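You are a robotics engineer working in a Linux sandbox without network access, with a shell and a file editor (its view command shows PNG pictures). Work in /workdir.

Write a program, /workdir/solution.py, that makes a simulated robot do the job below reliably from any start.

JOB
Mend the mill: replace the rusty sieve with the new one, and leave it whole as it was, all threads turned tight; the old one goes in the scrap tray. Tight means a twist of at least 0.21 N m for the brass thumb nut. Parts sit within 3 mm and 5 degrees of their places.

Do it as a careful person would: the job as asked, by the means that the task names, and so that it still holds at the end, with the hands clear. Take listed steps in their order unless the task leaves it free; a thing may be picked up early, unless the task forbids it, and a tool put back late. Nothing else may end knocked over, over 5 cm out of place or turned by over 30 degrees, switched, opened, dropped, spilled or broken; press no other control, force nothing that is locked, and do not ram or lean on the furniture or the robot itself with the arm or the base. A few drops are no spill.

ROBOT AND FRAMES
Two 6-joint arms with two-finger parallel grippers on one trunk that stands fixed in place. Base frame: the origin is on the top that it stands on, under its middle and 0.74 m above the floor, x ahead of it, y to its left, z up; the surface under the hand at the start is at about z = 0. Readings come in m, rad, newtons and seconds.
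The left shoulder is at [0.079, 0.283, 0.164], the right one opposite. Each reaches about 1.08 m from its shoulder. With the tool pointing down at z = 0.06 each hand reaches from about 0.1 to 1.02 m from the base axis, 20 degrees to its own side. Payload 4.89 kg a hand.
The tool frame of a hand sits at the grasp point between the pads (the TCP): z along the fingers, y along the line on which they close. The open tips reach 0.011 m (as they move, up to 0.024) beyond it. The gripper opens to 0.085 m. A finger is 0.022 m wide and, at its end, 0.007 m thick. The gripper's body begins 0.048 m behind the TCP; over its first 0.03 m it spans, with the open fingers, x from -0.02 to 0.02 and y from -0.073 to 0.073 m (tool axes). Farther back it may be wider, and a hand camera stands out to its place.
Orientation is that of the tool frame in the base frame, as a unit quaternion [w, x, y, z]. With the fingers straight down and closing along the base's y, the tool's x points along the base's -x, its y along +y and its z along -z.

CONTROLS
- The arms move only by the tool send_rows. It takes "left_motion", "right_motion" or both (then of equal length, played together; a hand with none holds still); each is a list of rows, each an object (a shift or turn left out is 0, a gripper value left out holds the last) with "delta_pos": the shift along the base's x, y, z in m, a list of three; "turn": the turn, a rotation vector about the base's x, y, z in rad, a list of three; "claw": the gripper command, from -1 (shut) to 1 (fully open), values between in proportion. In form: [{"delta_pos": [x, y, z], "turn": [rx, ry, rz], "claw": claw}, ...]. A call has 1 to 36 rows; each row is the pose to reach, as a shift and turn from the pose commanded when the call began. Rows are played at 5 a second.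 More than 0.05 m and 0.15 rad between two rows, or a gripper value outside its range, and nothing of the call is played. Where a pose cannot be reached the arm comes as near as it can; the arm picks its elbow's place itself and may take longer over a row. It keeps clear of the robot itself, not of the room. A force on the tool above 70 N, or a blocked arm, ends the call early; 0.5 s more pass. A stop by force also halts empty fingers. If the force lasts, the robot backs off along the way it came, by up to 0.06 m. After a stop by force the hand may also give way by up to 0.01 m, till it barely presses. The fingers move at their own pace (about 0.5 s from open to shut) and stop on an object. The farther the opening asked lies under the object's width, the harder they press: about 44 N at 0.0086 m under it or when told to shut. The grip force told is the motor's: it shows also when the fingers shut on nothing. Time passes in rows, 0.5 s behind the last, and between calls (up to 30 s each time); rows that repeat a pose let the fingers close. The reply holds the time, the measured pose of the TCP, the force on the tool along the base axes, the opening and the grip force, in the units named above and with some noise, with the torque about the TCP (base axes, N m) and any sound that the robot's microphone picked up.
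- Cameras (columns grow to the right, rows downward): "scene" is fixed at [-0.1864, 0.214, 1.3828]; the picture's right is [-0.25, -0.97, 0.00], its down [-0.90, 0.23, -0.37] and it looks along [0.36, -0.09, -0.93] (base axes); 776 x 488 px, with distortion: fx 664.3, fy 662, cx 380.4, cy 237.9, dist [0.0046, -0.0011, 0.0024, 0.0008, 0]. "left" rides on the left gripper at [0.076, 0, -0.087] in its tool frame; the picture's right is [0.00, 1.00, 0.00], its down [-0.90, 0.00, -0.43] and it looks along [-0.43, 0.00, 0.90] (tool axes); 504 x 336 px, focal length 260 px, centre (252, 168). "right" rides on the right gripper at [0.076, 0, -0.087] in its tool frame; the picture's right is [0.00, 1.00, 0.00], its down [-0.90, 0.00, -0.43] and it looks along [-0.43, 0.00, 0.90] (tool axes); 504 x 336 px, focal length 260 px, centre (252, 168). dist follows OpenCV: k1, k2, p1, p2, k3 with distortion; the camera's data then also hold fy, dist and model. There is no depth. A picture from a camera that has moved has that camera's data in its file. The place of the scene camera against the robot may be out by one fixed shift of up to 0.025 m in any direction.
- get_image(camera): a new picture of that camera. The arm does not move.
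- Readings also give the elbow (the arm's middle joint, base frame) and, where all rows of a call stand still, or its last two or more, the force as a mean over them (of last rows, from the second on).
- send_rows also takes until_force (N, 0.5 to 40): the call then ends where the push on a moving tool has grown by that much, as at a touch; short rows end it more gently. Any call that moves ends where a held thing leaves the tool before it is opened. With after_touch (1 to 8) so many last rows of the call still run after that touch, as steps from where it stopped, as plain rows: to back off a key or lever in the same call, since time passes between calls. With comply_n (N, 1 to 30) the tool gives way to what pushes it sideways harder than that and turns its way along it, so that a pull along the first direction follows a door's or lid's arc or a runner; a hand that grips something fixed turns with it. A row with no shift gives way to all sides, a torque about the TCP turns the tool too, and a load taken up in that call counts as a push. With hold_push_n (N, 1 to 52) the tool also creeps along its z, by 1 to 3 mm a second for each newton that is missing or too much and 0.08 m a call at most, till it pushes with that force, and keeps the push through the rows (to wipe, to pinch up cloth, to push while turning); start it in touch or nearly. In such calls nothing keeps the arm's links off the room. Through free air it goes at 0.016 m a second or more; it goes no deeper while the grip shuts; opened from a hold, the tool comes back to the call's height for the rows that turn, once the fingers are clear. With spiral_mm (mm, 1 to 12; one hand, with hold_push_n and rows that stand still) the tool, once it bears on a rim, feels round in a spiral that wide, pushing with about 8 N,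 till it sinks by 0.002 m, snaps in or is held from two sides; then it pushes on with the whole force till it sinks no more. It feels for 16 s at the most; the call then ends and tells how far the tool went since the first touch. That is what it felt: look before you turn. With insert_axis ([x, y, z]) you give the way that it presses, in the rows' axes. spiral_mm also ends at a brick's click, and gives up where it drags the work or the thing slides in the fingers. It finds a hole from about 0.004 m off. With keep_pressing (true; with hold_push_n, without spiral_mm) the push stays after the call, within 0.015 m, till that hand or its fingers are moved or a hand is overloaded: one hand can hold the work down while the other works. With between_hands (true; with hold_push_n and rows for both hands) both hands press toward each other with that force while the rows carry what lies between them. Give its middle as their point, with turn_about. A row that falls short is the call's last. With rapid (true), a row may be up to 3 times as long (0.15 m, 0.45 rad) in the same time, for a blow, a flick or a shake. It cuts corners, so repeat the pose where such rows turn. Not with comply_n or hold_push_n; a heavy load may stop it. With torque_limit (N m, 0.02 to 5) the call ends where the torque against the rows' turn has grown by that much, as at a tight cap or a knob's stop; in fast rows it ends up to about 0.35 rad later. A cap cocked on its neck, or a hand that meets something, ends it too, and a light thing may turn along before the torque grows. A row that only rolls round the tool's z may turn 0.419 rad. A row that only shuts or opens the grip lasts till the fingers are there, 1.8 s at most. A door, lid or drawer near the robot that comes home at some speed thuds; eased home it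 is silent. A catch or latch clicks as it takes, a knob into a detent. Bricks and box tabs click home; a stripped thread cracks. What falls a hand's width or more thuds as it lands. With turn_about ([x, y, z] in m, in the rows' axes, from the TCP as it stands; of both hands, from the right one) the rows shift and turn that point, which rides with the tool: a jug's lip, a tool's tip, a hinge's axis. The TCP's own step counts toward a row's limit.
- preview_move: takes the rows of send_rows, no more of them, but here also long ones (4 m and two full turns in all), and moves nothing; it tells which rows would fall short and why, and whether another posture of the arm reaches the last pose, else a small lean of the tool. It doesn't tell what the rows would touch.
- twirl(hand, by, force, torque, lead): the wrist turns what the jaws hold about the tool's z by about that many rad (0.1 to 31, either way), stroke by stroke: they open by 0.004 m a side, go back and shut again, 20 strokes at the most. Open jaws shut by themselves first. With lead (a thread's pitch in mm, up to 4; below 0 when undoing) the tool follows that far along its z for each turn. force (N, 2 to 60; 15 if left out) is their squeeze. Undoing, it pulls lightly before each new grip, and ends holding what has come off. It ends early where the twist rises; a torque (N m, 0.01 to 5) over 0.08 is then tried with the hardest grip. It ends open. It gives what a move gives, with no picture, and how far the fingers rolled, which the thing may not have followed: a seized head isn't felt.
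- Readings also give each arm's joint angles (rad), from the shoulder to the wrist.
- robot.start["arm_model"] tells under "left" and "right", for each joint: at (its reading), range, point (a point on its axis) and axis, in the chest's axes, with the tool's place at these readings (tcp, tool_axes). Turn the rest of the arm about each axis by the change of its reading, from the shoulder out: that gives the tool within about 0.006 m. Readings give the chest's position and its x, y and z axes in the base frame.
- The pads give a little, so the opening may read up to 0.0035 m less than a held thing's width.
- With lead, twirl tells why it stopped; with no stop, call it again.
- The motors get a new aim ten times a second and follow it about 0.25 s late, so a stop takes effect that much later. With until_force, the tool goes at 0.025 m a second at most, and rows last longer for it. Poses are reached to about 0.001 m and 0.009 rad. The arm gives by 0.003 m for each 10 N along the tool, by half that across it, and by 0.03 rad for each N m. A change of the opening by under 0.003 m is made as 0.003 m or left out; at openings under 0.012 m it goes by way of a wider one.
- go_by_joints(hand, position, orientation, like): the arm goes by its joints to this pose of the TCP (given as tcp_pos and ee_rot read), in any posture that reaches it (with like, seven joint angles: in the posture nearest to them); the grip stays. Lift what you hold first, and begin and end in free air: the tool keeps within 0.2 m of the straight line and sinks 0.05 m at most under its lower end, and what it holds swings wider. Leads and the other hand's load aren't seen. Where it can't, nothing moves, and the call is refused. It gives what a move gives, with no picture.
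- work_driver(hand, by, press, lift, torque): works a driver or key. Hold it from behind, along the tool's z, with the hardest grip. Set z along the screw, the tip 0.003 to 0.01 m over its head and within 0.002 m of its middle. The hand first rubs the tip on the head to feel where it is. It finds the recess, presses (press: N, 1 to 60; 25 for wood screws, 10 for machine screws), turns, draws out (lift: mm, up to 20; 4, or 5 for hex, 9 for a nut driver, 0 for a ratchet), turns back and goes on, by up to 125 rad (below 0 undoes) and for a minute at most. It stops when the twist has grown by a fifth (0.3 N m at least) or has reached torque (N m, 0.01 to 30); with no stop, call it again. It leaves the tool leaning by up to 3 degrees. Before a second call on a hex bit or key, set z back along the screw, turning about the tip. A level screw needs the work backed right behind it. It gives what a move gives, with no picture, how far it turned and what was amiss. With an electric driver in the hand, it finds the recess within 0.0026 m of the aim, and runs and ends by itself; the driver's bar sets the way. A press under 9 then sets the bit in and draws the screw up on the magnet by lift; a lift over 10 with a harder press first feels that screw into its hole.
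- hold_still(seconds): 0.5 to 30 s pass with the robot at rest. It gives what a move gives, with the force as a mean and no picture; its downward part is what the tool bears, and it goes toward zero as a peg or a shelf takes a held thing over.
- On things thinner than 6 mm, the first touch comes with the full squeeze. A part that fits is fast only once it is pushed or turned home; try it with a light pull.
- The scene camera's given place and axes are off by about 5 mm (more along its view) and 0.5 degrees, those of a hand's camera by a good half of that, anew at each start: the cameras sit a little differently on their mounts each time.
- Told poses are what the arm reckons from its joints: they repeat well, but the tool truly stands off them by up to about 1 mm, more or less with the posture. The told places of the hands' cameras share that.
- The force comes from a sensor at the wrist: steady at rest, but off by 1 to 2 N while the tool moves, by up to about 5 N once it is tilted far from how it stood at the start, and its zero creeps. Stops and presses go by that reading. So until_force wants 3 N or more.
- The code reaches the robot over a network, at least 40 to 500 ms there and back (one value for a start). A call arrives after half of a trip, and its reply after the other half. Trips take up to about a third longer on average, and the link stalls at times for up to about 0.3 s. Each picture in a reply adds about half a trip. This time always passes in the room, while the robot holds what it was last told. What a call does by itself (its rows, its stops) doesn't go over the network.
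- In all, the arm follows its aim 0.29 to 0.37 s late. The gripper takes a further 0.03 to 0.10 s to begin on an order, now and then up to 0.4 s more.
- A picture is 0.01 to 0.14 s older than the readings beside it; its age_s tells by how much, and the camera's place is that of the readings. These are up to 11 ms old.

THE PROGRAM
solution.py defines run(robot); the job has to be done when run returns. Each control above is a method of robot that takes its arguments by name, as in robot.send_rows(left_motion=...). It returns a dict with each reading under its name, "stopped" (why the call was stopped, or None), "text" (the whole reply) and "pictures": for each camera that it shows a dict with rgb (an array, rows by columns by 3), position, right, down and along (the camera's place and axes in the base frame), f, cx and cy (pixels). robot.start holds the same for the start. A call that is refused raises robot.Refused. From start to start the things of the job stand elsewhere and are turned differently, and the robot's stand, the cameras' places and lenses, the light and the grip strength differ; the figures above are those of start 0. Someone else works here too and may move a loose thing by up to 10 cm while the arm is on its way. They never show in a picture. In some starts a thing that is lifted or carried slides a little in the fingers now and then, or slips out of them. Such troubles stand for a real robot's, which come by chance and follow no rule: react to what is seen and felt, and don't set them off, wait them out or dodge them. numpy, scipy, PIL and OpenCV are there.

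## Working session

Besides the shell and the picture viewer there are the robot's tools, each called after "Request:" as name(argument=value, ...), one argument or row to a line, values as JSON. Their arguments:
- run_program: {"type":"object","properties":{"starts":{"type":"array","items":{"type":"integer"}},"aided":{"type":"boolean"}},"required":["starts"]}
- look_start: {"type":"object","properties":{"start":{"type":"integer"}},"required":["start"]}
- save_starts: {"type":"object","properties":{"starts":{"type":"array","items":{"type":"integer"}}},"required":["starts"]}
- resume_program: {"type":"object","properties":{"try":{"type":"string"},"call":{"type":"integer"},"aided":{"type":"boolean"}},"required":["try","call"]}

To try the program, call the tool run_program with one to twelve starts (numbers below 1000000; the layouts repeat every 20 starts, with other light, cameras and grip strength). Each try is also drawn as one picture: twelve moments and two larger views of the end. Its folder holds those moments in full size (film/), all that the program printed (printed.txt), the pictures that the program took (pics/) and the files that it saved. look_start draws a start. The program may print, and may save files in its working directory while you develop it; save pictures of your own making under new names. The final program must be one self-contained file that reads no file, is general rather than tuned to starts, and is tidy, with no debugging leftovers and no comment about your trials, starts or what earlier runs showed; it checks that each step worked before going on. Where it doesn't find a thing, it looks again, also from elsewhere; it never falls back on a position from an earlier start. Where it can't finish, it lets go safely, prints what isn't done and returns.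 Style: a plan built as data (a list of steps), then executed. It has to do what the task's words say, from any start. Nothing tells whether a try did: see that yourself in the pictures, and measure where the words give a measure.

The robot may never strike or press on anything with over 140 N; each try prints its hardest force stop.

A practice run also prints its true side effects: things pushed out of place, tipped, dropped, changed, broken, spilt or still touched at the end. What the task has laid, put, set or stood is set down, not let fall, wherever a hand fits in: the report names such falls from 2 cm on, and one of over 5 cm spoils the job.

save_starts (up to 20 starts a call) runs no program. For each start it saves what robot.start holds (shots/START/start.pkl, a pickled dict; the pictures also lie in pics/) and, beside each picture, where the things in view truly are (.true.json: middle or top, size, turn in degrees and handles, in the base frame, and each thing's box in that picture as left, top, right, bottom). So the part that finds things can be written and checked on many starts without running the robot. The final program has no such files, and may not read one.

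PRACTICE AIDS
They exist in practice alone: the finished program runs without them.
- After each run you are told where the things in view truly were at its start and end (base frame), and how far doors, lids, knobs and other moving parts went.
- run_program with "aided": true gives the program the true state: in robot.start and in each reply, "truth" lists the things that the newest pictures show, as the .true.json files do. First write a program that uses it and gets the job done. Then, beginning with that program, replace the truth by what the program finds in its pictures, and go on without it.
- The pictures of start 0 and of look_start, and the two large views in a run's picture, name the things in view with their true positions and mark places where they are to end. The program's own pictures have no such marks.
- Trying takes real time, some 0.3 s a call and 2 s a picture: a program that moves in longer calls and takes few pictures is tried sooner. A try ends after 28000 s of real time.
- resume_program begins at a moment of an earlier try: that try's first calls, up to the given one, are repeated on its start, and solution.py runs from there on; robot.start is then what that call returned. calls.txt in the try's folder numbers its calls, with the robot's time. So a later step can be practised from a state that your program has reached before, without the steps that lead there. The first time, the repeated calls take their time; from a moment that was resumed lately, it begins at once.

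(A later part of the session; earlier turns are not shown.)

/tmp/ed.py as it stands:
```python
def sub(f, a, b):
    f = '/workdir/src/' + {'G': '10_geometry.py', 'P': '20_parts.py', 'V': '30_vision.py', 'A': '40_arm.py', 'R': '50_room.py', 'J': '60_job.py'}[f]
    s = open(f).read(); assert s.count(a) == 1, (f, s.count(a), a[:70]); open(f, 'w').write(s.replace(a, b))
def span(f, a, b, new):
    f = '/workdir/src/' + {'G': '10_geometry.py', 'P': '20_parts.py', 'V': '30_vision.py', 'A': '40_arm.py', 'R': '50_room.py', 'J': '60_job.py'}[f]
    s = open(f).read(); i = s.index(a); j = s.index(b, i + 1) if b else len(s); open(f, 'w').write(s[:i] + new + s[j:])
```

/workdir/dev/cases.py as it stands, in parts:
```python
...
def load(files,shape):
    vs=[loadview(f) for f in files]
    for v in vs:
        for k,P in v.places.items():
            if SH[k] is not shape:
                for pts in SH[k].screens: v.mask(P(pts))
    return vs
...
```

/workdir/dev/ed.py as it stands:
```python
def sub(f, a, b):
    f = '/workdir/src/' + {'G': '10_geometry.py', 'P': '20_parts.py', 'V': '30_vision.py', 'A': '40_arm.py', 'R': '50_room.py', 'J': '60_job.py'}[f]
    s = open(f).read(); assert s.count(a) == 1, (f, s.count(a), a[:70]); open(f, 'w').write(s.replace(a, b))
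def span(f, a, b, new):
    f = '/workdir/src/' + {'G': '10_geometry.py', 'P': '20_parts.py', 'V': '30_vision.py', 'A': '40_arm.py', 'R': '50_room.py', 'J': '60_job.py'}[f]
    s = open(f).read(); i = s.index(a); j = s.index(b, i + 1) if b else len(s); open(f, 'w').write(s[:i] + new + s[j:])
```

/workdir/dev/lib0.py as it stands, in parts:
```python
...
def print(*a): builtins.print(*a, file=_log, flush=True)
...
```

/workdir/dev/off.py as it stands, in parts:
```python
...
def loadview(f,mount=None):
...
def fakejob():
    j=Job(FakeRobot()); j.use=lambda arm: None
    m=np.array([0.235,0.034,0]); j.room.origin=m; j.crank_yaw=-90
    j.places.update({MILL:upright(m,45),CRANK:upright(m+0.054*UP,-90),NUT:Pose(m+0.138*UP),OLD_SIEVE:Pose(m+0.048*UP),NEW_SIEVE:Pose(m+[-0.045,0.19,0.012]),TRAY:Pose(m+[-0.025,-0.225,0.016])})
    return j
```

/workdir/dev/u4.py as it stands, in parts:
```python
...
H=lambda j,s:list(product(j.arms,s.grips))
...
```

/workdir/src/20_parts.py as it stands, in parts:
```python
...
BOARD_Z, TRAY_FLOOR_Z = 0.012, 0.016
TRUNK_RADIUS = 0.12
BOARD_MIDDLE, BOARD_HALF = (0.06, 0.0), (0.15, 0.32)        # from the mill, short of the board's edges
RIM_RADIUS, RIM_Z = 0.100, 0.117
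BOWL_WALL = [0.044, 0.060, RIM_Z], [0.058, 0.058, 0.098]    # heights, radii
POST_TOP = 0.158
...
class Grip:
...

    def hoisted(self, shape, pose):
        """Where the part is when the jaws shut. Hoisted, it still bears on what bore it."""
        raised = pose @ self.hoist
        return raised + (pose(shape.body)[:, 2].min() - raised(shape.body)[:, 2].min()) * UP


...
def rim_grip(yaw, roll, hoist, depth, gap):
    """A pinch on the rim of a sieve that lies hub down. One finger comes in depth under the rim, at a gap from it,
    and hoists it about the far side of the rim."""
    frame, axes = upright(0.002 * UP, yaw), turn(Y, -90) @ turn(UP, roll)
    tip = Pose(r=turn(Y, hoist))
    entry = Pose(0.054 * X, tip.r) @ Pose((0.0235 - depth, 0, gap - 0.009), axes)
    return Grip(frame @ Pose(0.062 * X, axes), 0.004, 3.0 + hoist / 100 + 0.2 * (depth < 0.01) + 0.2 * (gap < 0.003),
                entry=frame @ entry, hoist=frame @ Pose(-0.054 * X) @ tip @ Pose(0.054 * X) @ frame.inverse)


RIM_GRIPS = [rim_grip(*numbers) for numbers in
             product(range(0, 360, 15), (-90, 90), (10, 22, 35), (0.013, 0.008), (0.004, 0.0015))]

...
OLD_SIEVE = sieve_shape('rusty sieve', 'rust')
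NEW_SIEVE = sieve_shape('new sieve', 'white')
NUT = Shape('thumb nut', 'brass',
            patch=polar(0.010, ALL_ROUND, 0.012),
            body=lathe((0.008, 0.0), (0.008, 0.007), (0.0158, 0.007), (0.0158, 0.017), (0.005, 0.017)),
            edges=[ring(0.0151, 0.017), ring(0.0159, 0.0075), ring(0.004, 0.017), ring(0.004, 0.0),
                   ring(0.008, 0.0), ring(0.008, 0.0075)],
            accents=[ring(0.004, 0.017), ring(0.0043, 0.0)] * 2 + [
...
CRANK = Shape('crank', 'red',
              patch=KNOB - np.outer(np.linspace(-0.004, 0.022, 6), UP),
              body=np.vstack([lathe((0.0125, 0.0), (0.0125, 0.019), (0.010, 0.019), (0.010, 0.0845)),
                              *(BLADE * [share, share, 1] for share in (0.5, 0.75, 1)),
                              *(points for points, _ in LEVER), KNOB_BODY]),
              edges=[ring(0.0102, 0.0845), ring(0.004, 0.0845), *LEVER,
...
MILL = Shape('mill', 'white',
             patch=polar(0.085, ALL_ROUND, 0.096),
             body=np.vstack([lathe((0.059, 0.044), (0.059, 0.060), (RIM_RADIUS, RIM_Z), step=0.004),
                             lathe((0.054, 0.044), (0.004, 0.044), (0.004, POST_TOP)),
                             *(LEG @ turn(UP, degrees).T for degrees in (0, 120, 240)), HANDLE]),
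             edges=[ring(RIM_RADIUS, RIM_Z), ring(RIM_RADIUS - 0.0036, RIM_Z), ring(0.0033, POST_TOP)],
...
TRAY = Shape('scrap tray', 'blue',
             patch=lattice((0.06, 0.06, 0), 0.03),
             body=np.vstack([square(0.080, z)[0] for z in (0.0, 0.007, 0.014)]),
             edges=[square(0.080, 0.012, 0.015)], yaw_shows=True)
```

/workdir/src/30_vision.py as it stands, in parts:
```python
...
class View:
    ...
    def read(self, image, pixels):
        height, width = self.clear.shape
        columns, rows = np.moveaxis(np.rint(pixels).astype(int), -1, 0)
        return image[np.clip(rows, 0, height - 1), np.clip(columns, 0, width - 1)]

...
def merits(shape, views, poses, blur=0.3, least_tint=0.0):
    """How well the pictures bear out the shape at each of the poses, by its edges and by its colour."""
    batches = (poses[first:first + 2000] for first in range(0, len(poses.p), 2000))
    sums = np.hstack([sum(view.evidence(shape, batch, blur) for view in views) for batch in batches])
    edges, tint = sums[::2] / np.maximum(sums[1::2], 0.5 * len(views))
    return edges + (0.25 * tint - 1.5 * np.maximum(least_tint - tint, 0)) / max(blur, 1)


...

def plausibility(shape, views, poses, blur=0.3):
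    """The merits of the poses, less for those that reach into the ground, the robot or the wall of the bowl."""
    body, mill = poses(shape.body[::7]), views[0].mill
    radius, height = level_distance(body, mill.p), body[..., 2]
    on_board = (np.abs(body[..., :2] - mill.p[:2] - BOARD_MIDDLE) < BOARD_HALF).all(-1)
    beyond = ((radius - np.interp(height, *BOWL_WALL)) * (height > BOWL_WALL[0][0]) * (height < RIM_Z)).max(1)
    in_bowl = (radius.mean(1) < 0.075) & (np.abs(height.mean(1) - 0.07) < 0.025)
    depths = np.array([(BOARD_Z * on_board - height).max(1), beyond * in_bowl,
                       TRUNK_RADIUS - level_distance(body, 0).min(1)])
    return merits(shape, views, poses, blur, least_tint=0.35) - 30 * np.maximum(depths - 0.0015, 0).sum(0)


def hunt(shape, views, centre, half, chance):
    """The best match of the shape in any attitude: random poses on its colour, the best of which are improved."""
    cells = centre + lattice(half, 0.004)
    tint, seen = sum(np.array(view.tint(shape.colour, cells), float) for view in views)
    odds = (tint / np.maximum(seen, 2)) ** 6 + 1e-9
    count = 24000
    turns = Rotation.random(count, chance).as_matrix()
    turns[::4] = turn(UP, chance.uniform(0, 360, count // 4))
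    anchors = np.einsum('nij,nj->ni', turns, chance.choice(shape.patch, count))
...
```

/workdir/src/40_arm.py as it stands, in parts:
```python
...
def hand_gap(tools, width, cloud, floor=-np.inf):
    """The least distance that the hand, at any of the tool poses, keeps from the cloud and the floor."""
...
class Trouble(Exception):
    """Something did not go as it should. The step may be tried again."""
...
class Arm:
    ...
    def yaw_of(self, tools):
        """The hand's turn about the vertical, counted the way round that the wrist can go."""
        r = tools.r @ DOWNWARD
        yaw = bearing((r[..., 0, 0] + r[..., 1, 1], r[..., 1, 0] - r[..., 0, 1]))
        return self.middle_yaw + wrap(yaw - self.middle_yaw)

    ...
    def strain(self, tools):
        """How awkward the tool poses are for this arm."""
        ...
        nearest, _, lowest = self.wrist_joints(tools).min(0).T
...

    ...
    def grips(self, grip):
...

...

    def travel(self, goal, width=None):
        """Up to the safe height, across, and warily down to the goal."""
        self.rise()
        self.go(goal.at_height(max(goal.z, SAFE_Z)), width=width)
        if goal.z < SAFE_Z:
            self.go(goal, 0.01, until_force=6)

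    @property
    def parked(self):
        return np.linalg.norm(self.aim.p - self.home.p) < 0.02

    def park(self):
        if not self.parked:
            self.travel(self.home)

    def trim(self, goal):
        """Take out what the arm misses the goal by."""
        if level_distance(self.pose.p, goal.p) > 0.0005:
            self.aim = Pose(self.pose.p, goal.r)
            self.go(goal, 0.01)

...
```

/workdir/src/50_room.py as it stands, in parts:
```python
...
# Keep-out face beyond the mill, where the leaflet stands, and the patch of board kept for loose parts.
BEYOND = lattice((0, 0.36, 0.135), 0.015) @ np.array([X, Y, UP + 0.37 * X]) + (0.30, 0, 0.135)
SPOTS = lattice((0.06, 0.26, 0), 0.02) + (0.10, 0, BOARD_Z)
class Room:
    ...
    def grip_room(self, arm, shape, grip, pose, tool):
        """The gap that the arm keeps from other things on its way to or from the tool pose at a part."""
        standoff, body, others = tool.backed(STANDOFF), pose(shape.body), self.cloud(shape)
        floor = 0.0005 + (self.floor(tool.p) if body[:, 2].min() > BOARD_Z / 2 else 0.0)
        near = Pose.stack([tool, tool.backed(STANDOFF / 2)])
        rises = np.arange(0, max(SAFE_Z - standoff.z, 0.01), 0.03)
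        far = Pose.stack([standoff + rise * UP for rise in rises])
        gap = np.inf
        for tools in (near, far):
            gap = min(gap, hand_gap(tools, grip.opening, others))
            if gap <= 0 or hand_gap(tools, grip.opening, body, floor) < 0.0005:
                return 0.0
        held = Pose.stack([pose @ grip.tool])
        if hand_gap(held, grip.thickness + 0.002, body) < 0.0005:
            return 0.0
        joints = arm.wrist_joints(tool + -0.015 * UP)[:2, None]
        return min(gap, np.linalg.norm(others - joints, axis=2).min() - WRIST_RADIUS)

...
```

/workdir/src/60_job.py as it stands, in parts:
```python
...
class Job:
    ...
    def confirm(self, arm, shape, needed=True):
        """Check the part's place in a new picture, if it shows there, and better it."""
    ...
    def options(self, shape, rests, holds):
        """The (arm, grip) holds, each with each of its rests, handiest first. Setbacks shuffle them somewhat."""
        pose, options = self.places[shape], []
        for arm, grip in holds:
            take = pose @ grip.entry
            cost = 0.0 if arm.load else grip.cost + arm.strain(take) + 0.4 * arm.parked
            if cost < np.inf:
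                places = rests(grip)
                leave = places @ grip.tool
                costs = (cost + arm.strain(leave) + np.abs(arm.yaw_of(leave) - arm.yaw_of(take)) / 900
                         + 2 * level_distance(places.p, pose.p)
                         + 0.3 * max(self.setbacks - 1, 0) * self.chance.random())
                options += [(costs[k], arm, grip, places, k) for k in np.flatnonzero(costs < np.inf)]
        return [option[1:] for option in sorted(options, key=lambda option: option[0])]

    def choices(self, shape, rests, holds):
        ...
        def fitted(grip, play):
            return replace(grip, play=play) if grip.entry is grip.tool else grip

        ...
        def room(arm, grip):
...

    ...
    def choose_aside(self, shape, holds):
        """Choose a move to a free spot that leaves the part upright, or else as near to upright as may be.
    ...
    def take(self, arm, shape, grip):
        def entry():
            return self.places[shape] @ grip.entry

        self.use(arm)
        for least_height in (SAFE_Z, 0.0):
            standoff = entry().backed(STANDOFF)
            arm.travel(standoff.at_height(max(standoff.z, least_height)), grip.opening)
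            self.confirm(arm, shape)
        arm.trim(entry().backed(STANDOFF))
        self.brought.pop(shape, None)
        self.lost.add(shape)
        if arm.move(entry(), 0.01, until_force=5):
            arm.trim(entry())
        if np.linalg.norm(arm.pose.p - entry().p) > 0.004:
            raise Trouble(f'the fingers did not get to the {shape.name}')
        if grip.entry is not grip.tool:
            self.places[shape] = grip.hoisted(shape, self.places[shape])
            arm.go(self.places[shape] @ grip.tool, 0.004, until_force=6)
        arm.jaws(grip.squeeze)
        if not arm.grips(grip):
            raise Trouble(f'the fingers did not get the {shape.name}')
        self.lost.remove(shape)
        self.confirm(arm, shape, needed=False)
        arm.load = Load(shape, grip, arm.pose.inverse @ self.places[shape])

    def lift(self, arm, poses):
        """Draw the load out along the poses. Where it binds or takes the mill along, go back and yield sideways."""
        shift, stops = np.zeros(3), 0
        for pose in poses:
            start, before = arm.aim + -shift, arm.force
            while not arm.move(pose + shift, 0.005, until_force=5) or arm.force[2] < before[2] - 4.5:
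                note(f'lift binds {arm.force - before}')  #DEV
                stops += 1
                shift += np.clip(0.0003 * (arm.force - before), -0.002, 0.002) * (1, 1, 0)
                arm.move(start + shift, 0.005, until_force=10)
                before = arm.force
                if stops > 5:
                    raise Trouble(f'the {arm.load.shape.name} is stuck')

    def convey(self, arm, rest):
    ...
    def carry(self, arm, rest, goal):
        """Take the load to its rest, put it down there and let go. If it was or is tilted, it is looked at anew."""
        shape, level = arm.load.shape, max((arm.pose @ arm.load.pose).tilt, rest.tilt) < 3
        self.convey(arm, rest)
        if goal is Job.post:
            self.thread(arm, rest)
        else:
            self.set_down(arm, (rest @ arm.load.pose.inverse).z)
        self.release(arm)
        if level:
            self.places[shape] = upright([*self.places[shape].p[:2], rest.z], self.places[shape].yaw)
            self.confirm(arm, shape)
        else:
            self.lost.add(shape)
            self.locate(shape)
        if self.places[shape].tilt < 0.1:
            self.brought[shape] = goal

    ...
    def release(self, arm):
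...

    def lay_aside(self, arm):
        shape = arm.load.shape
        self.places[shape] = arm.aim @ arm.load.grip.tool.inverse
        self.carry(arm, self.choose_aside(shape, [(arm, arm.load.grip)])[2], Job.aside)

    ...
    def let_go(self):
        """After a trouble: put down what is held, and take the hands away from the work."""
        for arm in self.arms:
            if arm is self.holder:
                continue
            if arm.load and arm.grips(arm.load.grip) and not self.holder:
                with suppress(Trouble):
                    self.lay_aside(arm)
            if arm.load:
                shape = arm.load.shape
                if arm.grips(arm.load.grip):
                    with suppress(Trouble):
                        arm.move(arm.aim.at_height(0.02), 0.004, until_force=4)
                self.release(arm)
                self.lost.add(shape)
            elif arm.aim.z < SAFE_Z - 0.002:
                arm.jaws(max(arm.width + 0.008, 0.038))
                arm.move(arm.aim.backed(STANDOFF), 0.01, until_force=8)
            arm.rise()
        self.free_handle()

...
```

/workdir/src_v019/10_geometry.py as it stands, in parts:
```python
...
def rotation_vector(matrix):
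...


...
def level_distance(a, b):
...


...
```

View /tmp/s.png

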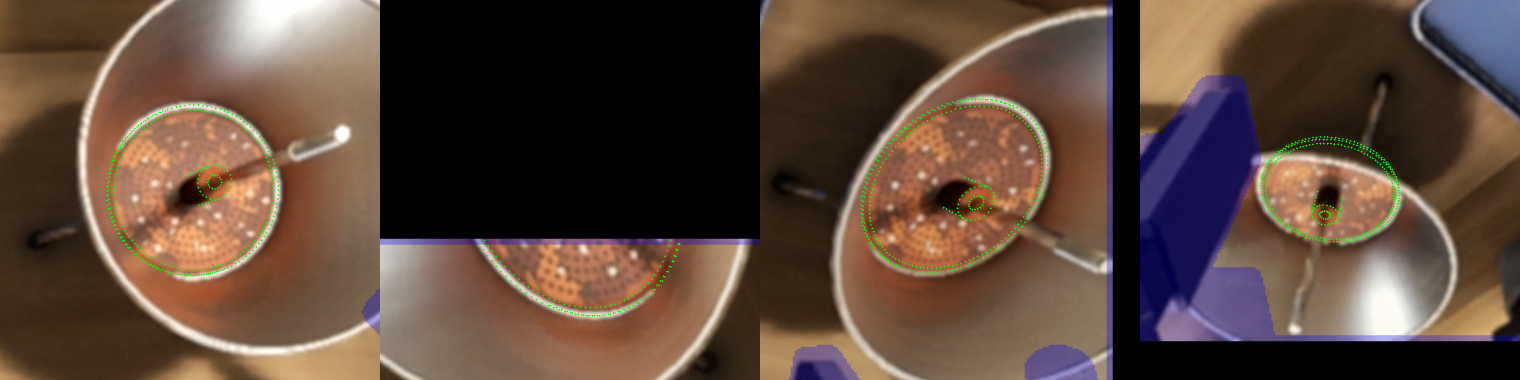

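```bash
cd /workdir && cat > /tmp/e.py <<'E'
exec(open('/workdir/dev/ed.py').read())
span('V',"def plausibility(","def hunt(",'''def plausibility(shape, views, poses, blur=0.3):
    """The merits of the poses, less for those that reach into the ground, the mill, the robot or the leaflet."""
    body, mill = poses(shape.body[::7]), views[0].mill
    radius, height = level_distance(body, mill.p), body[..., 2]
    on_board = (np.abs(body[..., :2] - mill.p[:2] - BOARD_MIDDLE) < BOARD_HALF).all(-1)
    in_bowl = (radius.mean(1, keepdims=True) < 0.075) & (np.abs(height.mean(1, keepdims=True) - 0.07) < 0.025)
    depths = np.array([BOARD_Z * on_board - height,
                       (radius - np.interp(height, *BOWL_WALL)) * in_bowl * (height > BOWL_Z) * (height < RIM_Z),
                       (BOWL_Z - height) * in_bowl * (radius < 0.015),
                       TRUNK_RADIUS - level_distance(body, 0),
                       body[..., 0] - mill.p[0] - WORK_DEPTH]).max(2)
    return merits(shape, views, poses, blur, least_tint=0.35) - 30 * np.maximum(depths - 0.0015, 0).sum(0)


''')
sub('P',"TRUNK_RADIUS = 0.12\n","TRUNK_RADIUS = 0.12\nWORK_DEPTH = 0.30                                           # from the mill to just short of the leaflet\n")
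sub('P',"RIM_RADIUS, RIM_Z = 0.100, 0.117\nBOWL_WALL = [0.044, 0.060, RIM_Z], [0.058, 0.058, 0.098]    #","RIM_RADIUS, RIM_Z, BOWL_Z = 0.100, 0.117, 0.044\nBOWL_WALL = [BOWL_Z, 0.060, RIM_Z], [0.058, 0.058, 0.098]   #")
sub('R',"+ (0.30, 0, 0.135)","+ (WORK_DEPTH, 0, 0.135)")
sub('P',"""    @property
    def opening(self):""","""    @property
    def hoists(self):
        return self.entry is not self.tool

    @property
    def opening(self):""")
sub('P',"""    def hoisted(self, shape, pose):""","""    def effort(self, pose):
        \"\"\"Its cost with the part at this pose. A hoist that goes sideways rolls the part away.\"\"\"
        return self.cost + 8 * abs(pose.r[2] @ rotation_vector(self.hoist.r))

    def hoisted(self, shape, pose):""")
sub('P',"3.0 + hoist / 100 + 0.2 * (depth < 0.01) + 0.2 * (gap < 0.003),","3.0 + hoist / 15 + 60 * (0.013 - depth) + 0.3 * (gap < 0.003),")
sub('P',"(10, 22, 35), (0.013, 0.008), (0.004, 0.0015))]","(10, 22, 35), (0.013, 0.009, 0.006), (0.004, 0.002))]")
sub('J',"if grip.entry is grip.tool else grip","if not grip.hoists else grip")
sub('J',"return replace(grip, play=play) if not grip.hoists else grip","return grip if grip.hoists else replace(grip, play=play)")
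sub('J',"grip.cost + arm.strain(take)","grip.effort(pose) + arm.strain(take)")
sub('J',"if grip.entry is not grip.tool:","if grip.hoists:")
sub('J',"self.confirm(arm, shape, needed=False)","self.confirm(arm, shape, needed=grip.hoists)")
sub('J',"""                before = arm.force
                if stops > 5:
                    raise Trouble(f'the {arm.load.shape.name} is stuck')
""","""                if stops > 4:
                    raise Trouble(f'the {self.abandon(arm).name} is stuck')
""")
sub('J',"""        shift, stops = np.zeros(3), 0
        for pose in poses:
            start, before = arm.aim + -shift, arm.force
""","""        shift, stops, before = np.zeros(3), 0, arm.force
        for pose in poses:
            start = arm.aim + -shift
""")
sub('J',"""    def lay_aside(self, arm):""","""    def abandon(self, arm):
        \"\"\"Let go of the load where it is. It will have to be looked for.\"\"\"
        shape = arm.load.shape
        self.lost.add(shape)
        self.release(arm)
        return shape

    def lay_aside(self, arm):""")
sub('J',"""                shape = arm.load.shape
                if arm.grips(arm.load.grip):""","""                if arm.grips(arm.load.grip):""")
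sub('J',"""                self.release(arm)
                self.lost.add(shape)
""","""                self.abandon(arm)
""")
sub('R',"""        if hand_gap(held, grip.thickness + 0.002, body) < 0.0005:
            return 0.0
""","""        shutting = (hand_gap(near[:1], width, others) for width in np.arange(grip.thickness, grip.opening, 0.008))
        if hand_gap(held, grip.thickness + 0.002, body) < 0.0005 or min(shutting) <= 0:
            return 0.0
""")
E
python3 /tmp/e.py; cat > dev/u10.py <<'E'
exec(open('/workdir/dev/u4.py').read().split("if __name__")[0])
import re
SH={'mill':MILL,'crank':CRANK,'thumb nut':NUT,'rusty sieve':OLD_SIEVE,'new sieve':NEW_SIEVE,'scrap tray':TRAY}
def state(run,pat,k=0):
    L=open(f'/workdir/runs/{run}/log.txt').read().split('\n'); i=[n for n,l in enumerate(L) if pat in l][k]
    f=next(l for l in L[i:] if ' picture ' in l).split()[-1]; v=loadview(f'/workdir/runs/{run}/{f}.pkl')
    j=fakejob(); j.places.update({SH[k]:P for k,P in v.places.items()}); j.room.origin=j.room.mill.p; return j
def plan(j,tag,shape):
    t=time.time()
    try: arm,g,rest=j.choose_aside(shape,H(j,shape))
    except Trouble: print(tag,'FAIL',f'{time.time()-t:.0f}s'); return
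    P=j.places[shape]; a=P@g.entry; rv=P.r@rotation_vector(g.hoist.r); h=np.linalg.norm(rv)
    e=(g.hoist@g.tool).inverse; depth=np.round(np.linalg.norm(g.entry((0,0,0.0235))[:2]),4)
    print(tag,arm.side,f'tilt {P.tilt:.0f} hoist {np.degrees(h):.0f} off {np.degrees(np.arcsin(min(1,abs(rv[2])/max(h,1e-9)/np.sin(np.radians(P.tilt))))):.0f} cost {g.cost:.2f} entry {arm.yaw_of(a):.0f}/{180-a.tilt:.0f} rest {rest.tilt:.0f} room {j.room.grip_room(arm,shape,g,P,a)*1000:.1f} {time.time()-t:.0f}s',flush=True)
if __name__=='__main__':
    for run,shape,k in (('44',NEW_SIEVE,0),('46',NEW_SIEVE,1),('47',NEW_SIEVE,0),('49',OLD_SIEVE,0),('51',NEW_SIEVE,0),('48',NEW_SIEVE,0),('45',NEW_SIEVE,0),('46',OLD_SIEVE,0)):
        plan(state('022_start'+run,'thick 0.004',k),run,shape)
E
python3 dev/u10.py
```

```text
44 FAIL 6s
46 left tilt 139 hoist 22 off 3 cost 5.19 entry -165/27 rest 30 room 1.3 4s
47 left tilt 138 hoist 22 off 3 cost 5.19 entry -149/26 rest 30 room 1.1 5s
49 left tilt 138 hoist 10 off 2 cost 4.39 entry -10/38 rest 30 room 1.6 6s
51 FAIL 7s
48 left tilt 153 hoist 10 off 4 cost 3.67 entry -10/53 rest 30 room 30.0 1s
45 right tilt 115 hoist 10 off 26 cost 3.67 entry -5/29 rest 30 room 5.4 3s
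46 left tilt 109 hoist 10 off 27 cost 3.67 entry -34/28 rest 30 room 6.3 4s
```

```bash
cd /workdir && wc -l src/*.py && cat dev/build.py && cat dev/drop.py dev/drop_nut.py dev/drop_sieves.py && ls runs | tail -20
```

```text
  123 src/10_geometry.py
  242 src/20_parts.py
  242 src/30_vision.py
  194 src/40_arm.py
  121 src/50_room.py
  670 src/60_job.py
 1592 total
import sys, glob, re
# build.py final | dev [extra files]
src = ''.join(open(f).read() for f in sorted(glob.glob('/workdir/src/*.py')))
if sys.argv[1] == 'final':
    src = ''.join(l for l in src.splitlines(True) if '#DEV' not in l)
else:
    src += '\n' + open('/workdir/dev/hook.py').read() + ''.join('\n' + open(f).read() for f in sys.argv[2:])
compile(src, 'solution.py', 'exec')
open('/workdir/solution.py', 'w').write(src)
print(len(src.splitlines()), 'lines')
# ---- dev: deliberate drops
import hashlib as _h
_D = {'rng': None, 'plan': None, 'n': -1, 'r': None}
_carry, _send = Job.carry, Arm.send
def _dcarry(self, arm, rest, goal):
    if _D['rng'] is None:
        _D['rng'] = np.random.default_rng(int(_h.md5(self.robot.start['pictures']['scene']['rgb'].tobytes()).hexdigest()[:8], 16))
        _D['plan'] = DROP_PLAN(_D['rng']); note(f"DROP plan {_D['plan']}")
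    key = (arm.load.shape.name, 'on' if self.room.on_post(rest) else 'off')
    _D['r'] = _D['plan'].pop(key, None); _D['key'] = key; _D['mill'] = self.room.mill.p
    try: _carry(self, arm, rest, goal)
    finally: _D['r'] = None
def _dsend(self, poses, width=None, **options):
    if _D['r'] is not None and self.load:
        d = lambda P: level_distance((P @ self.load.pose).p, _D['mill']) - _D['r']
        for i, P in enumerate(poses):
            prev = poses[i - 1] if i else self.aim
            if d(P) * d(prev) < 0:
                s = d(prev) / (d(prev) - d(P)); r, _D['r'] = _D['r'], None
                _send(self, poses[:i] + [Pose(prev.p + s * (P.p - prev.p), P.r)] * 2, width, **options)
                note(f"DROP {_D['key']} at r={r:.3f}")
                _send(self, [self.aim], self.load.grip.thickness + 0.008)
    return _send(self, poses, width, **options)
Job.carry, Arm.send = _dcarry, _dsend
def DROP_PLAN(rng):
    plan = {}
    for names in (['thumb nut'], ['crank'], ['rusty sieve', 'new sieve']):
        if rng.random() < 0.6:
            name = names[rng.integers(len(names))]
            way = {'rusty sieve': 'off', 'new sieve': 'on'}.get(name) or ['on', 'off'][rng.integers(2)]
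            plan[name, way] = round(rng.uniform(0.01, 0.10 if name == 'thumb nut' else 0.16), 3)
    return plan
def DROP_PLAN(rng):
    plan = {('thumb nut', ['on', 'off'][rng.integers(2)]): round(rng.uniform(0.008, 0.09), 3)}
    if rng.random() < 0.4: plan['crank', ['on', 'off'][rng.integers(2)]] = round(rng.uniform(0.01, 0.16), 3)
    return plan
def DROP_PLAN(rng):
    return {('rusty sieve', 'off'): round(rng.uniform(0.01, 0.15), 3), ('new sieve', 'on'): round(rng.uniform(0.01, 0.15), 3)}
del PLAN[10:]
019_start35
019_start36
019_start37
019_start38
019_start39
019_start40
019_start41
019_start42
019_start43
020_start42
021_start55
021_start56
022_start44
022_start45
022_start46
022_start47
022_start48
022_start49
022_start50
022_start51
```

```bash
cd /workdir && cat src/10_geometry.py src/20_parts.py
```

```text
"""Mend the vegetable mill: swap its rusty sieve for the new one and build it up again.

The parts are found by matching their outlines in the pictures of the hand cameras. Grips and
paths are chosen against a point model of the work place, so a part that was moved or has slipped
out of the fingers is looked for, set upright where need be, and taken again. PLAN, at the end,
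lists the steps. Lengths are in metres; yaw, lean, tilt and bearings are in degrees.
"""
from contextlib import suppress
from dataclasses import dataclass, field, replace
from functools import cached_property, lru_cache
from itertools import islice, product

import cv2
import numpy as np
from scipy.ndimage import map_coordinates
from scipy.optimize import least_squares
from scipy.spatial import cKDTree
from scipy.spatial.transform import Rotation

# ---------------------------------------------------------------- geometry

X, Y, UP = np.eye(3)
DOWNWARD = np.diag([-1.0, 1.0, -1.0])


def unit(v):
    return v / np.maximum(np.linalg.norm(v, axis=-1, keepdims=True), 1e-12)


def rotation(vector):
    return Rotation.from_rotvec(vector).as_matrix()


def rotation_vector(matrix):
    return Rotation.from_matrix(matrix).as_rotvec()


def turn(axis, degrees):
    return rotation(np.multiply.outer(np.radians(degrees), axis))


def bearing(v):
    return np.degrees(np.arctan2(v[1], v[0]))


def wrap(degrees):
    return (degrees + 180) % 360 - 180


def level_distance(a, b):
    return np.linalg.norm((a - b)[..., :2], axis=-1)


def polar(radius, degrees, z=0.0):
    a = np.radians(degrees)
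    return np.stack(np.broadcast_arrays(radius * np.cos(a), radius * np.sin(a), z), -1)


def lattice(half, step):
    """Points of a regular grid about the origin, with the given half extent along each axis."""
    ticks = [np.arange(-round(h / step), round(h / step) + 1) * step for h in half]
    return np.stack(np.meshgrid(*ticks, indexing='ij'), -1).reshape(-1, len(half))


class Pose:
    """A rigid placement, or a stack of them: pose @ pose chains two, pose(points) carries points along."""

    def __init__(self, p=(0, 0, 0), r=np.eye(3)):
        self.p = np.array(p, float)
        self.r = np.array(np.broadcast_to(r, self.p.shape + (3,)), float)

    @staticmethod
    def stack(poses):
        return Pose([pose.p for pose in poses], [pose.r for pose in poses])

    def __getitem__(self, index):
        return Pose(self.p[index], self.r[index])

    def __call__(self, points):
        return np.asarray(points) @ self.r.swapaxes(-1, -2) + (self.p if self.p.ndim == 1 else self.p[:, None])

    def __matmul__(self, other):
        return Pose(self.p + np.einsum('...ij,...j->...i', self.r, other.p), self.r @ other.r)

    def __add__(self, shift):
        return Pose(self.p + shift, self.r)

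    @property
    def inverse(self):
        return Pose(-np.einsum('...i,...ij->...j', self.p, self.r), self.r.swapaxes(-1, -2))

    @property
    def z(self):
        return self.p[..., 2]

    @property
    def yaw(self):
        return bearing(self.r[:, 0])

    @property
    def tilt(self):
        return np.degrees(np.arccos(np.clip(self.r[..., 2, 2], -1, 1)))

    def at_height(self, z):
        return Pose([*self.p[:2], z], self.r)

    def backed(self, distance):
        return self + self.r[:, 2] * -distance

    def nudged(self, change, pivot=np.zeros(3)):
        """Shifted by change[:3] and turned by change[3:], in the outer axes, about its own point pivot."""
        r = rotation(change[..., 3:]) @ self.r
        return Pose(self.p + change[..., :3] + np.einsum('...ij,...j->...i', self.r - r, pivot), r)


def upright(p, yaw=0.0):
    return Pose(p, turn(UP, yaw))


def pointing_down(yaw=0.0, lean=0.0):
    """Tool axes with the fingers down. The hand leans toward the bearing yaw, away from its camera."""
    return turn(UP, yaw) @ turn(Y, lean) @ DOWNWARD

# ---------------------------------------------------------------- the things of the job

BOARD_Z, TRAY_FLOOR_Z = 0.012, 0.016
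TRUNK_RADIUS = 0.12
WORK_DEPTH = 0.30                                           # from the mill to just short of the leaflet
BOARD_MIDDLE, BOARD_HALF = (0.06, 0.0), (0.15, 0.32)        # from the mill, short of the board's edges
RIM_RADIUS, RIM_Z, BOWL_Z = 0.100, 0.117, 0.044
BOWL_WALL = [BOWL_Z, 0.060, RIM_Z], [0.058, 0.058, 0.098]   # heights, radii
POST_TOP = 0.158
HANDLE_Z = 0.107
THREAD_LENGTH, PITCH = 0.008, 0.00125
SIDES = unit(lattice((1, 1, 1), 0.25)[np.abs(lattice((1, 1, 1), 0.25)).max(1) == 1])


def ring(radius, z):
    """Points and tangents of a level circle."""
    degrees = np.linspace(0, 360, int(np.clip(radius * 2500, 16, 120)), endpoint=False)
    return polar(radius, degrees, z), polar(1, degrees + 90)


def stroke(corners, step=0.003):
    """Points and tangents of a polyline."""
    points, tangents = [], []
    for a, b in zip(np.array(corners[:-1]), np.array(corners[1:])):
        count = max(1, round(np.linalg.norm(b - a) / step))
        points.append(a + np.outer((np.arange(count) + 0.5) / count, b - a))
        tangents.append(np.tile(unit(b - a), (count, 1)))
    return np.vstack(points), np.vstack(tangents)


def square(half, z, corner=0.0):
    """Points and tangents of a level square, without the ends of its sides."""
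    points, tangents = stroke([(half, corner - half, z), (half, half - corner, z)], 0.005)
    quarters = Pose(np.zeros((4, 3)), turn(UP, np.arange(4) * 90))
    return quarters(points).reshape(-1, 3), quarters(tangents).reshape(-1, 3)


def lathe(*profile, step=0.006):
    """Points on the round surface that has this profile of (radius, z) corners."""
    corners = [(radius, 0, z) for radius, z in profile]
    return np.vstack([polar(radius, np.linspace(0, 360, 4 + int(2 * np.pi * radius / step), endpoint=False), z)
                      for radius, _, z in [*corners, *stroke(corners, step)[0]]])


@dataclass(eq=False)
class Grip:
    """A way to hold a part. Its poses are given in the frame of the part."""
    tool: Pose              # the tool as it holds the part
    thickness: float        # what the jaws then span
    cost: float
    play: float = 0.018     # by how much the open jaws are wider
    entry: Pose = None      # the tool as it comes to the part, if a finger first has to hoist that
    hoist: Pose = Pose()    # where this brings the part

    def __post_init__(self):
        self.entry = self.entry or self.tool

    @property
    def hoists(self):
        return self.entry is not self.tool

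    @property
    def opening(self):
        return self.thickness + self.play

    @property
    def squeeze(self):
        return max(self.thickness - 0.009, 0.0)

    def effort(self, pose):
        """Its cost with the part at this pose. A hoist that goes sideways rolls the part away."""
        return self.cost + 8 * abs(pose.r[2] @ rotation_vector(self.hoist.r))

    def hoisted(self, shape, pose):
        """Where the part is when the jaws shut. Hoisted, it still bears on what bore it."""
        raised = pose @ self.hoist
        return raised + (pose(shape.body)[:, 2].min() - raised(shape.body)[:, 2].min()) * UP


def grips_across(height, thickness, yaws, leans, touches):
    """Grips across a round section. Leans, and touches (x and z of the section on the pads), come best first."""
    return [Grip(Pose((0, 0, height), pointing_down(yaw, lean)) @ Pose((-x, 0, -z)), thickness,
                 0.3 * (lean != leans[0]) + 0.1 * (lean < 0) + 0.2 * rank)
            for yaw, lean, (rank, (x, z)) in product(yaws, leans, enumerate(touches))]


@dataclass(eq=False)
class Shape:
    """A thing in its own frame: z up its axis, the origin under its middle."""
    name: str
    colour: str
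    patch: np.ndarray                             # points that show the colour
    body: np.ndarray                              # points on its surface
    edges: list                                   # (points, tangents) of its sharp edges
    rounds: list = field(default_factory=list)    # cylinders on the axis: (radius, bottom, top)
    balls: list = field(default_factory=list)     # (centre, radius)
    accents: list = field(default_factory=list)   # lines that count once more in telling one attitude from another
    blanks: list = field(default_factory=list)    # lines on its plain top, where an edge speaks against the attitude
    screens: list = field(default_factory=list)   # points on pieces that stand out and hide other things
    grips: list = field(default_factory=list)
    seat: float = 0.0                             # its height in the mill
    rest_tilts: tuple = (0,)                      # tilts at which it may be put down, best first
    yaw_shows: bool = False

    @cached_property
    def middle(self):
        return (self.body.min(0) + self.body.max(0)) / 2

    @cached_property
    def size(self):
        return np.ptp(self.body, axis=0).max()

    @cached_property
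    def radius(self):
        return np.hypot(*self.body.T[:2]).max()

    @cached_property
    def sketches(self):
        """Its outline and accents from each of SIDES, as a fixed number of points spread evenly over the picture."""
        sketches = []
        for side in SIDES:
            lines = np.array(self.outline(self.middle + 0.2 * side, self.accents))
            length = np.cumsum(np.linalg.norm(np.cross(lines[1], side), axis=1))
            sketches.append(lines[:, np.searchsorted(length, np.linspace(0, length[-1], 90))])
        return np.array(sketches)

    def outline(self, eye, accents=()):
        """Points and tangents of the edges and silhouettes that can be seen from eye."""
        pieces = [*self.edges, *accents]
        for radius, bottom, top in self.rounds:
            if (top - bottom) * np.hypot(*eye[:2]) > 0.003 * np.linalg.norm(eye):
                spread = np.degrees(np.arccos(min(1.0, radius / np.hypot(*eye[:2]))))
                for side in (bearing(eye) - spread, bearing(eye) + spread):
                    pieces.append(stroke([polar(radius, side, bottom), polar(radius, side, top)]))
        for centre, radius in self.balls:
            sight = unit(eye - centre)
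            across = unit(np.cross(sight, X if abs(sight[0]) < 0.9 else Y))
            axes = np.array([across, np.cross(sight, across), sight])
            points, tangents = ring(radius, 0.0)
            pieces.append((centre + points @ axes, tangents @ axes))
        points, tangents = (np.vstack(column) for column in zip(*pieces))
        seen = ~self.hides(points, eye)
        return points[seen], tangents[seen]

    def hides(self, points, eye, slack=0.0004):
        ray = eye - points
        hidden = np.zeros(len(points), bool)
        rise = np.where(np.abs(ray[:, 2]) < 1e-9, 1e-9, ray[:, 2])
        nearest = -np.sum(points[:, :2] * ray[:, :2], 1) / np.maximum(np.sum(ray[:, :2] ** 2, 1), 1e-12)
        for radius, bottom, top in self.rounds:
            ends = np.sort([(bottom + slack - points[:, 2]) / rise, (top - slack - points[:, 2]) / rise], 0)
            first, last = np.maximum(ends[0], 0), np.minimum(ends[1], 1)
            passing = points + ray * np.minimum(np.maximum(nearest, first), last)[:, None]
            hidden |= (first < last) & (np.hypot(passing[:, 0], passing[:, 1]) < radius - slack)
        for centre, radius in self.balls:
            along = np.maximum(np.sum((centre - points) * unit(ray), 1), 0)
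            hidden |= np.linalg.norm(points + unit(ray) * along[:, None] - centre, axis=1) < radius - slack
        return hidden


ALL_ROUND = np.arange(0, 360, 30)


def rim_grip(yaw, roll, hoist, depth, gap):
    """A pinch on the rim of a sieve that lies hub down. One finger comes in depth under the rim, at a gap from it,
    and hoists it about the far side of the rim."""
    frame, axes = upright(0.002 * UP, yaw), turn(Y, -90) @ turn(UP, roll)
    tip = Pose(r=turn(Y, hoist))
    entry = Pose(0.054 * X, tip.r) @ Pose((0.0235 - depth, 0, gap - 0.009), axes)
    return Grip(frame @ Pose(0.062 * X, axes), 0.004, 3.0 + hoist / 15 + 60 * (0.013 - depth) + 0.3 * (gap < 0.003),
                entry=frame @ entry, hoist=frame @ Pose(-0.054 * X) @ tip @ Pose(0.054 * X) @ frame.inverse)


RIM_GRIPS = [rim_grip(*numbers) for numbers in
             product(range(0, 360, 15), (-90, 90), (10, 22, 35), (0.013, 0.009, 0.006), (0.004, 0.002))]


def sieve_shape(name, colour):
    return Shape(name, colour,
                 patch=np.vstack([polar(radius, ALL_ROUND, 0.002) for radius in (0.025, 0.042)]),
                 body=lathe((0.054, 0.0), (0.054, 0.004), (0.050, 0.002), (0.010, 0.002), (0.010, 0.024)),
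                 edges=[ring(0.0544, 0.0025), ring(0.0508, 0.003), ring(0.0102, 0.024), ring(0.010, 0.002),
                        ring(0.0041, 0.024), ring(0.0056, 0.0), ring(0.0544, 0.0)],
                 accents=[ring(0.0041, 0.024), ring(0.0056, 0.0)] * 4,
                 rounds=[(0.0544, 0.0, 0.0025), (0.0102, 0.002, 0.024)],
                 grips=RIM_GRIPS + grips_across(0.0167, 0.020, ALL_ROUND, (30, 0, 15, 45, 60, -15, -30, -45, -60),
                                                [(0, 0.0154), (0, 0.019)]),
                 seat=0.048, rest_tilts=(0, 30, 50))


OLD_SIEVE = sieve_shape('rusty sieve', 'rust')
NEW_SIEVE = sieve_shape('new sieve', 'white')

NUT = Shape('thumb nut', 'brass',
            patch=polar(0.010, ALL_ROUND, 0.012),
            body=lathe((0.008, 0.0), (0.008, 0.007), (0.0158, 0.007), (0.0158, 0.017), (0.005, 0.017)),
            edges=[ring(0.0151, 0.017), ring(0.0159, 0.0075), ring(0.004, 0.017), ring(0.004, 0.0),
                   ring(0.008, 0.0), ring(0.008, 0.0075)],
            accents=[ring(0.004, 0.017), ring(0.0043, 0.0)] * 2 + [
                stroke(polar(0.0159, degrees, np.array([0.009, 0.015])), 0.0015) for degrees in range(0, 360, 15)],
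            blanks=[ring(0.0095, 0.017)],
            rounds=[(0.0151, 0.015, 0.017), (0.0159, 0.0075, 0.0158), (0.008, 0.0, 0.0075)],
            grips=grips_across(0.012, 0.032, ALL_ROUND, (0, *range(-165, 181, 15)),
                               [(0, 0.016), (0, 0.020), (0.007, 0.020), (-0.007, 0.020)]),
            seat=0.138, rest_tilts=(0, 44, 70, 90, 180))

BLADE_DEGREES = np.linspace(-102, 170, 55)
BLADE = polar(0.0493, BLADE_DEGREES, np.interp(BLADE_DEGREES, [75, 110, 140, 170], [0.001, 0.004, 0.0115, 0.023]))
LEVER = [stroke([(0.010, y, 0.078), (0.062, y, 0.078)]) for y in (-0.007, 0.007)]
KNOB = np.array([0.07, 0.0, 0.110])
KNOB_BODY = lathe((0.008, 0.076), (0.0115, 0.112), (0.005, 0.120)) + KNOB * X
CRANK = Shape('crank', 'red',
              patch=KNOB - np.outer(np.linspace(-0.004, 0.022, 6), UP),
              body=np.vstack([lathe((0.0125, 0.0), (0.0125, 0.019), (0.010, 0.019), (0.010, 0.0845)),
                              *(BLADE * [share, share, 1] for share in (0.5, 0.75, 1)),
                              *(points for points, _ in LEVER), KNOB_BODY]),
              edges=[ring(0.0102, 0.0845), ring(0.004, 0.0845), *LEVER,
                     stroke([BLADE[0] * [0.3, 0.3, 1], *BLADE, BLADE[-1] * [0.3, 0.3, 1]], 0.004)],
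              rounds=[(0.0125, 0.0, 0.019), (0.0102, 0.019, 0.0845)],
              balls=[(KNOB, 0.0115)],
              screens=[np.vstack([points for points, _ in LEVER]), KNOB_BODY],
              grips=(grips_across(0.0686, 0.020, (0, 180), (0,), [(0, 0.0154)])
                     + grips_across(0.050, 0.020, ALL_ROUND, (0, *range(-135, 136, 15)), [(0, 0.012)])),
              seat=0.054, rest_tilts=(0, 25, 110), yaw_shows=True)

# The mill's x points along its handle.
HANDLE = Pose(HANDLE_Z * UP, turn(Y, 90))(lathe((0.0125, 0.105), (0.0125, 0.205)))
LEG = np.vstack([lathe((0.007, BOARD_Z), (0.007, 0.018)) + 0.094 * X,
                 *(stroke([(0.094, y, 0.018), (0.062, y, 0.062)])[0] for y in (-0.003, 0.003))])
MILL = Shape('mill', 'white',
             patch=polar(0.085, ALL_ROUND, 0.096),
             body=np.vstack([lathe((0.059, 0.044), (0.059, 0.060), (RIM_RADIUS, RIM_Z), step=0.004),
                             lathe((0.054, 0.044), (0.004, 0.044), (0.004, POST_TOP)),
                             *(LEG @ turn(UP, degrees).T for degrees in (0, 120, 240)), HANDLE]),
             edges=[ring(RIM_RADIUS, RIM_Z), ring(RIM_RADIUS - 0.0036, RIM_Z), ring(0.0033, POST_TOP)],
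             screens=[HANDLE])

TRAY = Shape('scrap tray', 'blue',
             patch=lattice((0.06, 0.06, 0), 0.03),
             body=np.vstack([square(0.080, z)[0] for z in (0.0, 0.007, 0.014)]),
             edges=[square(0.080, 0.012, 0.015)], yaw_shows=True)
```

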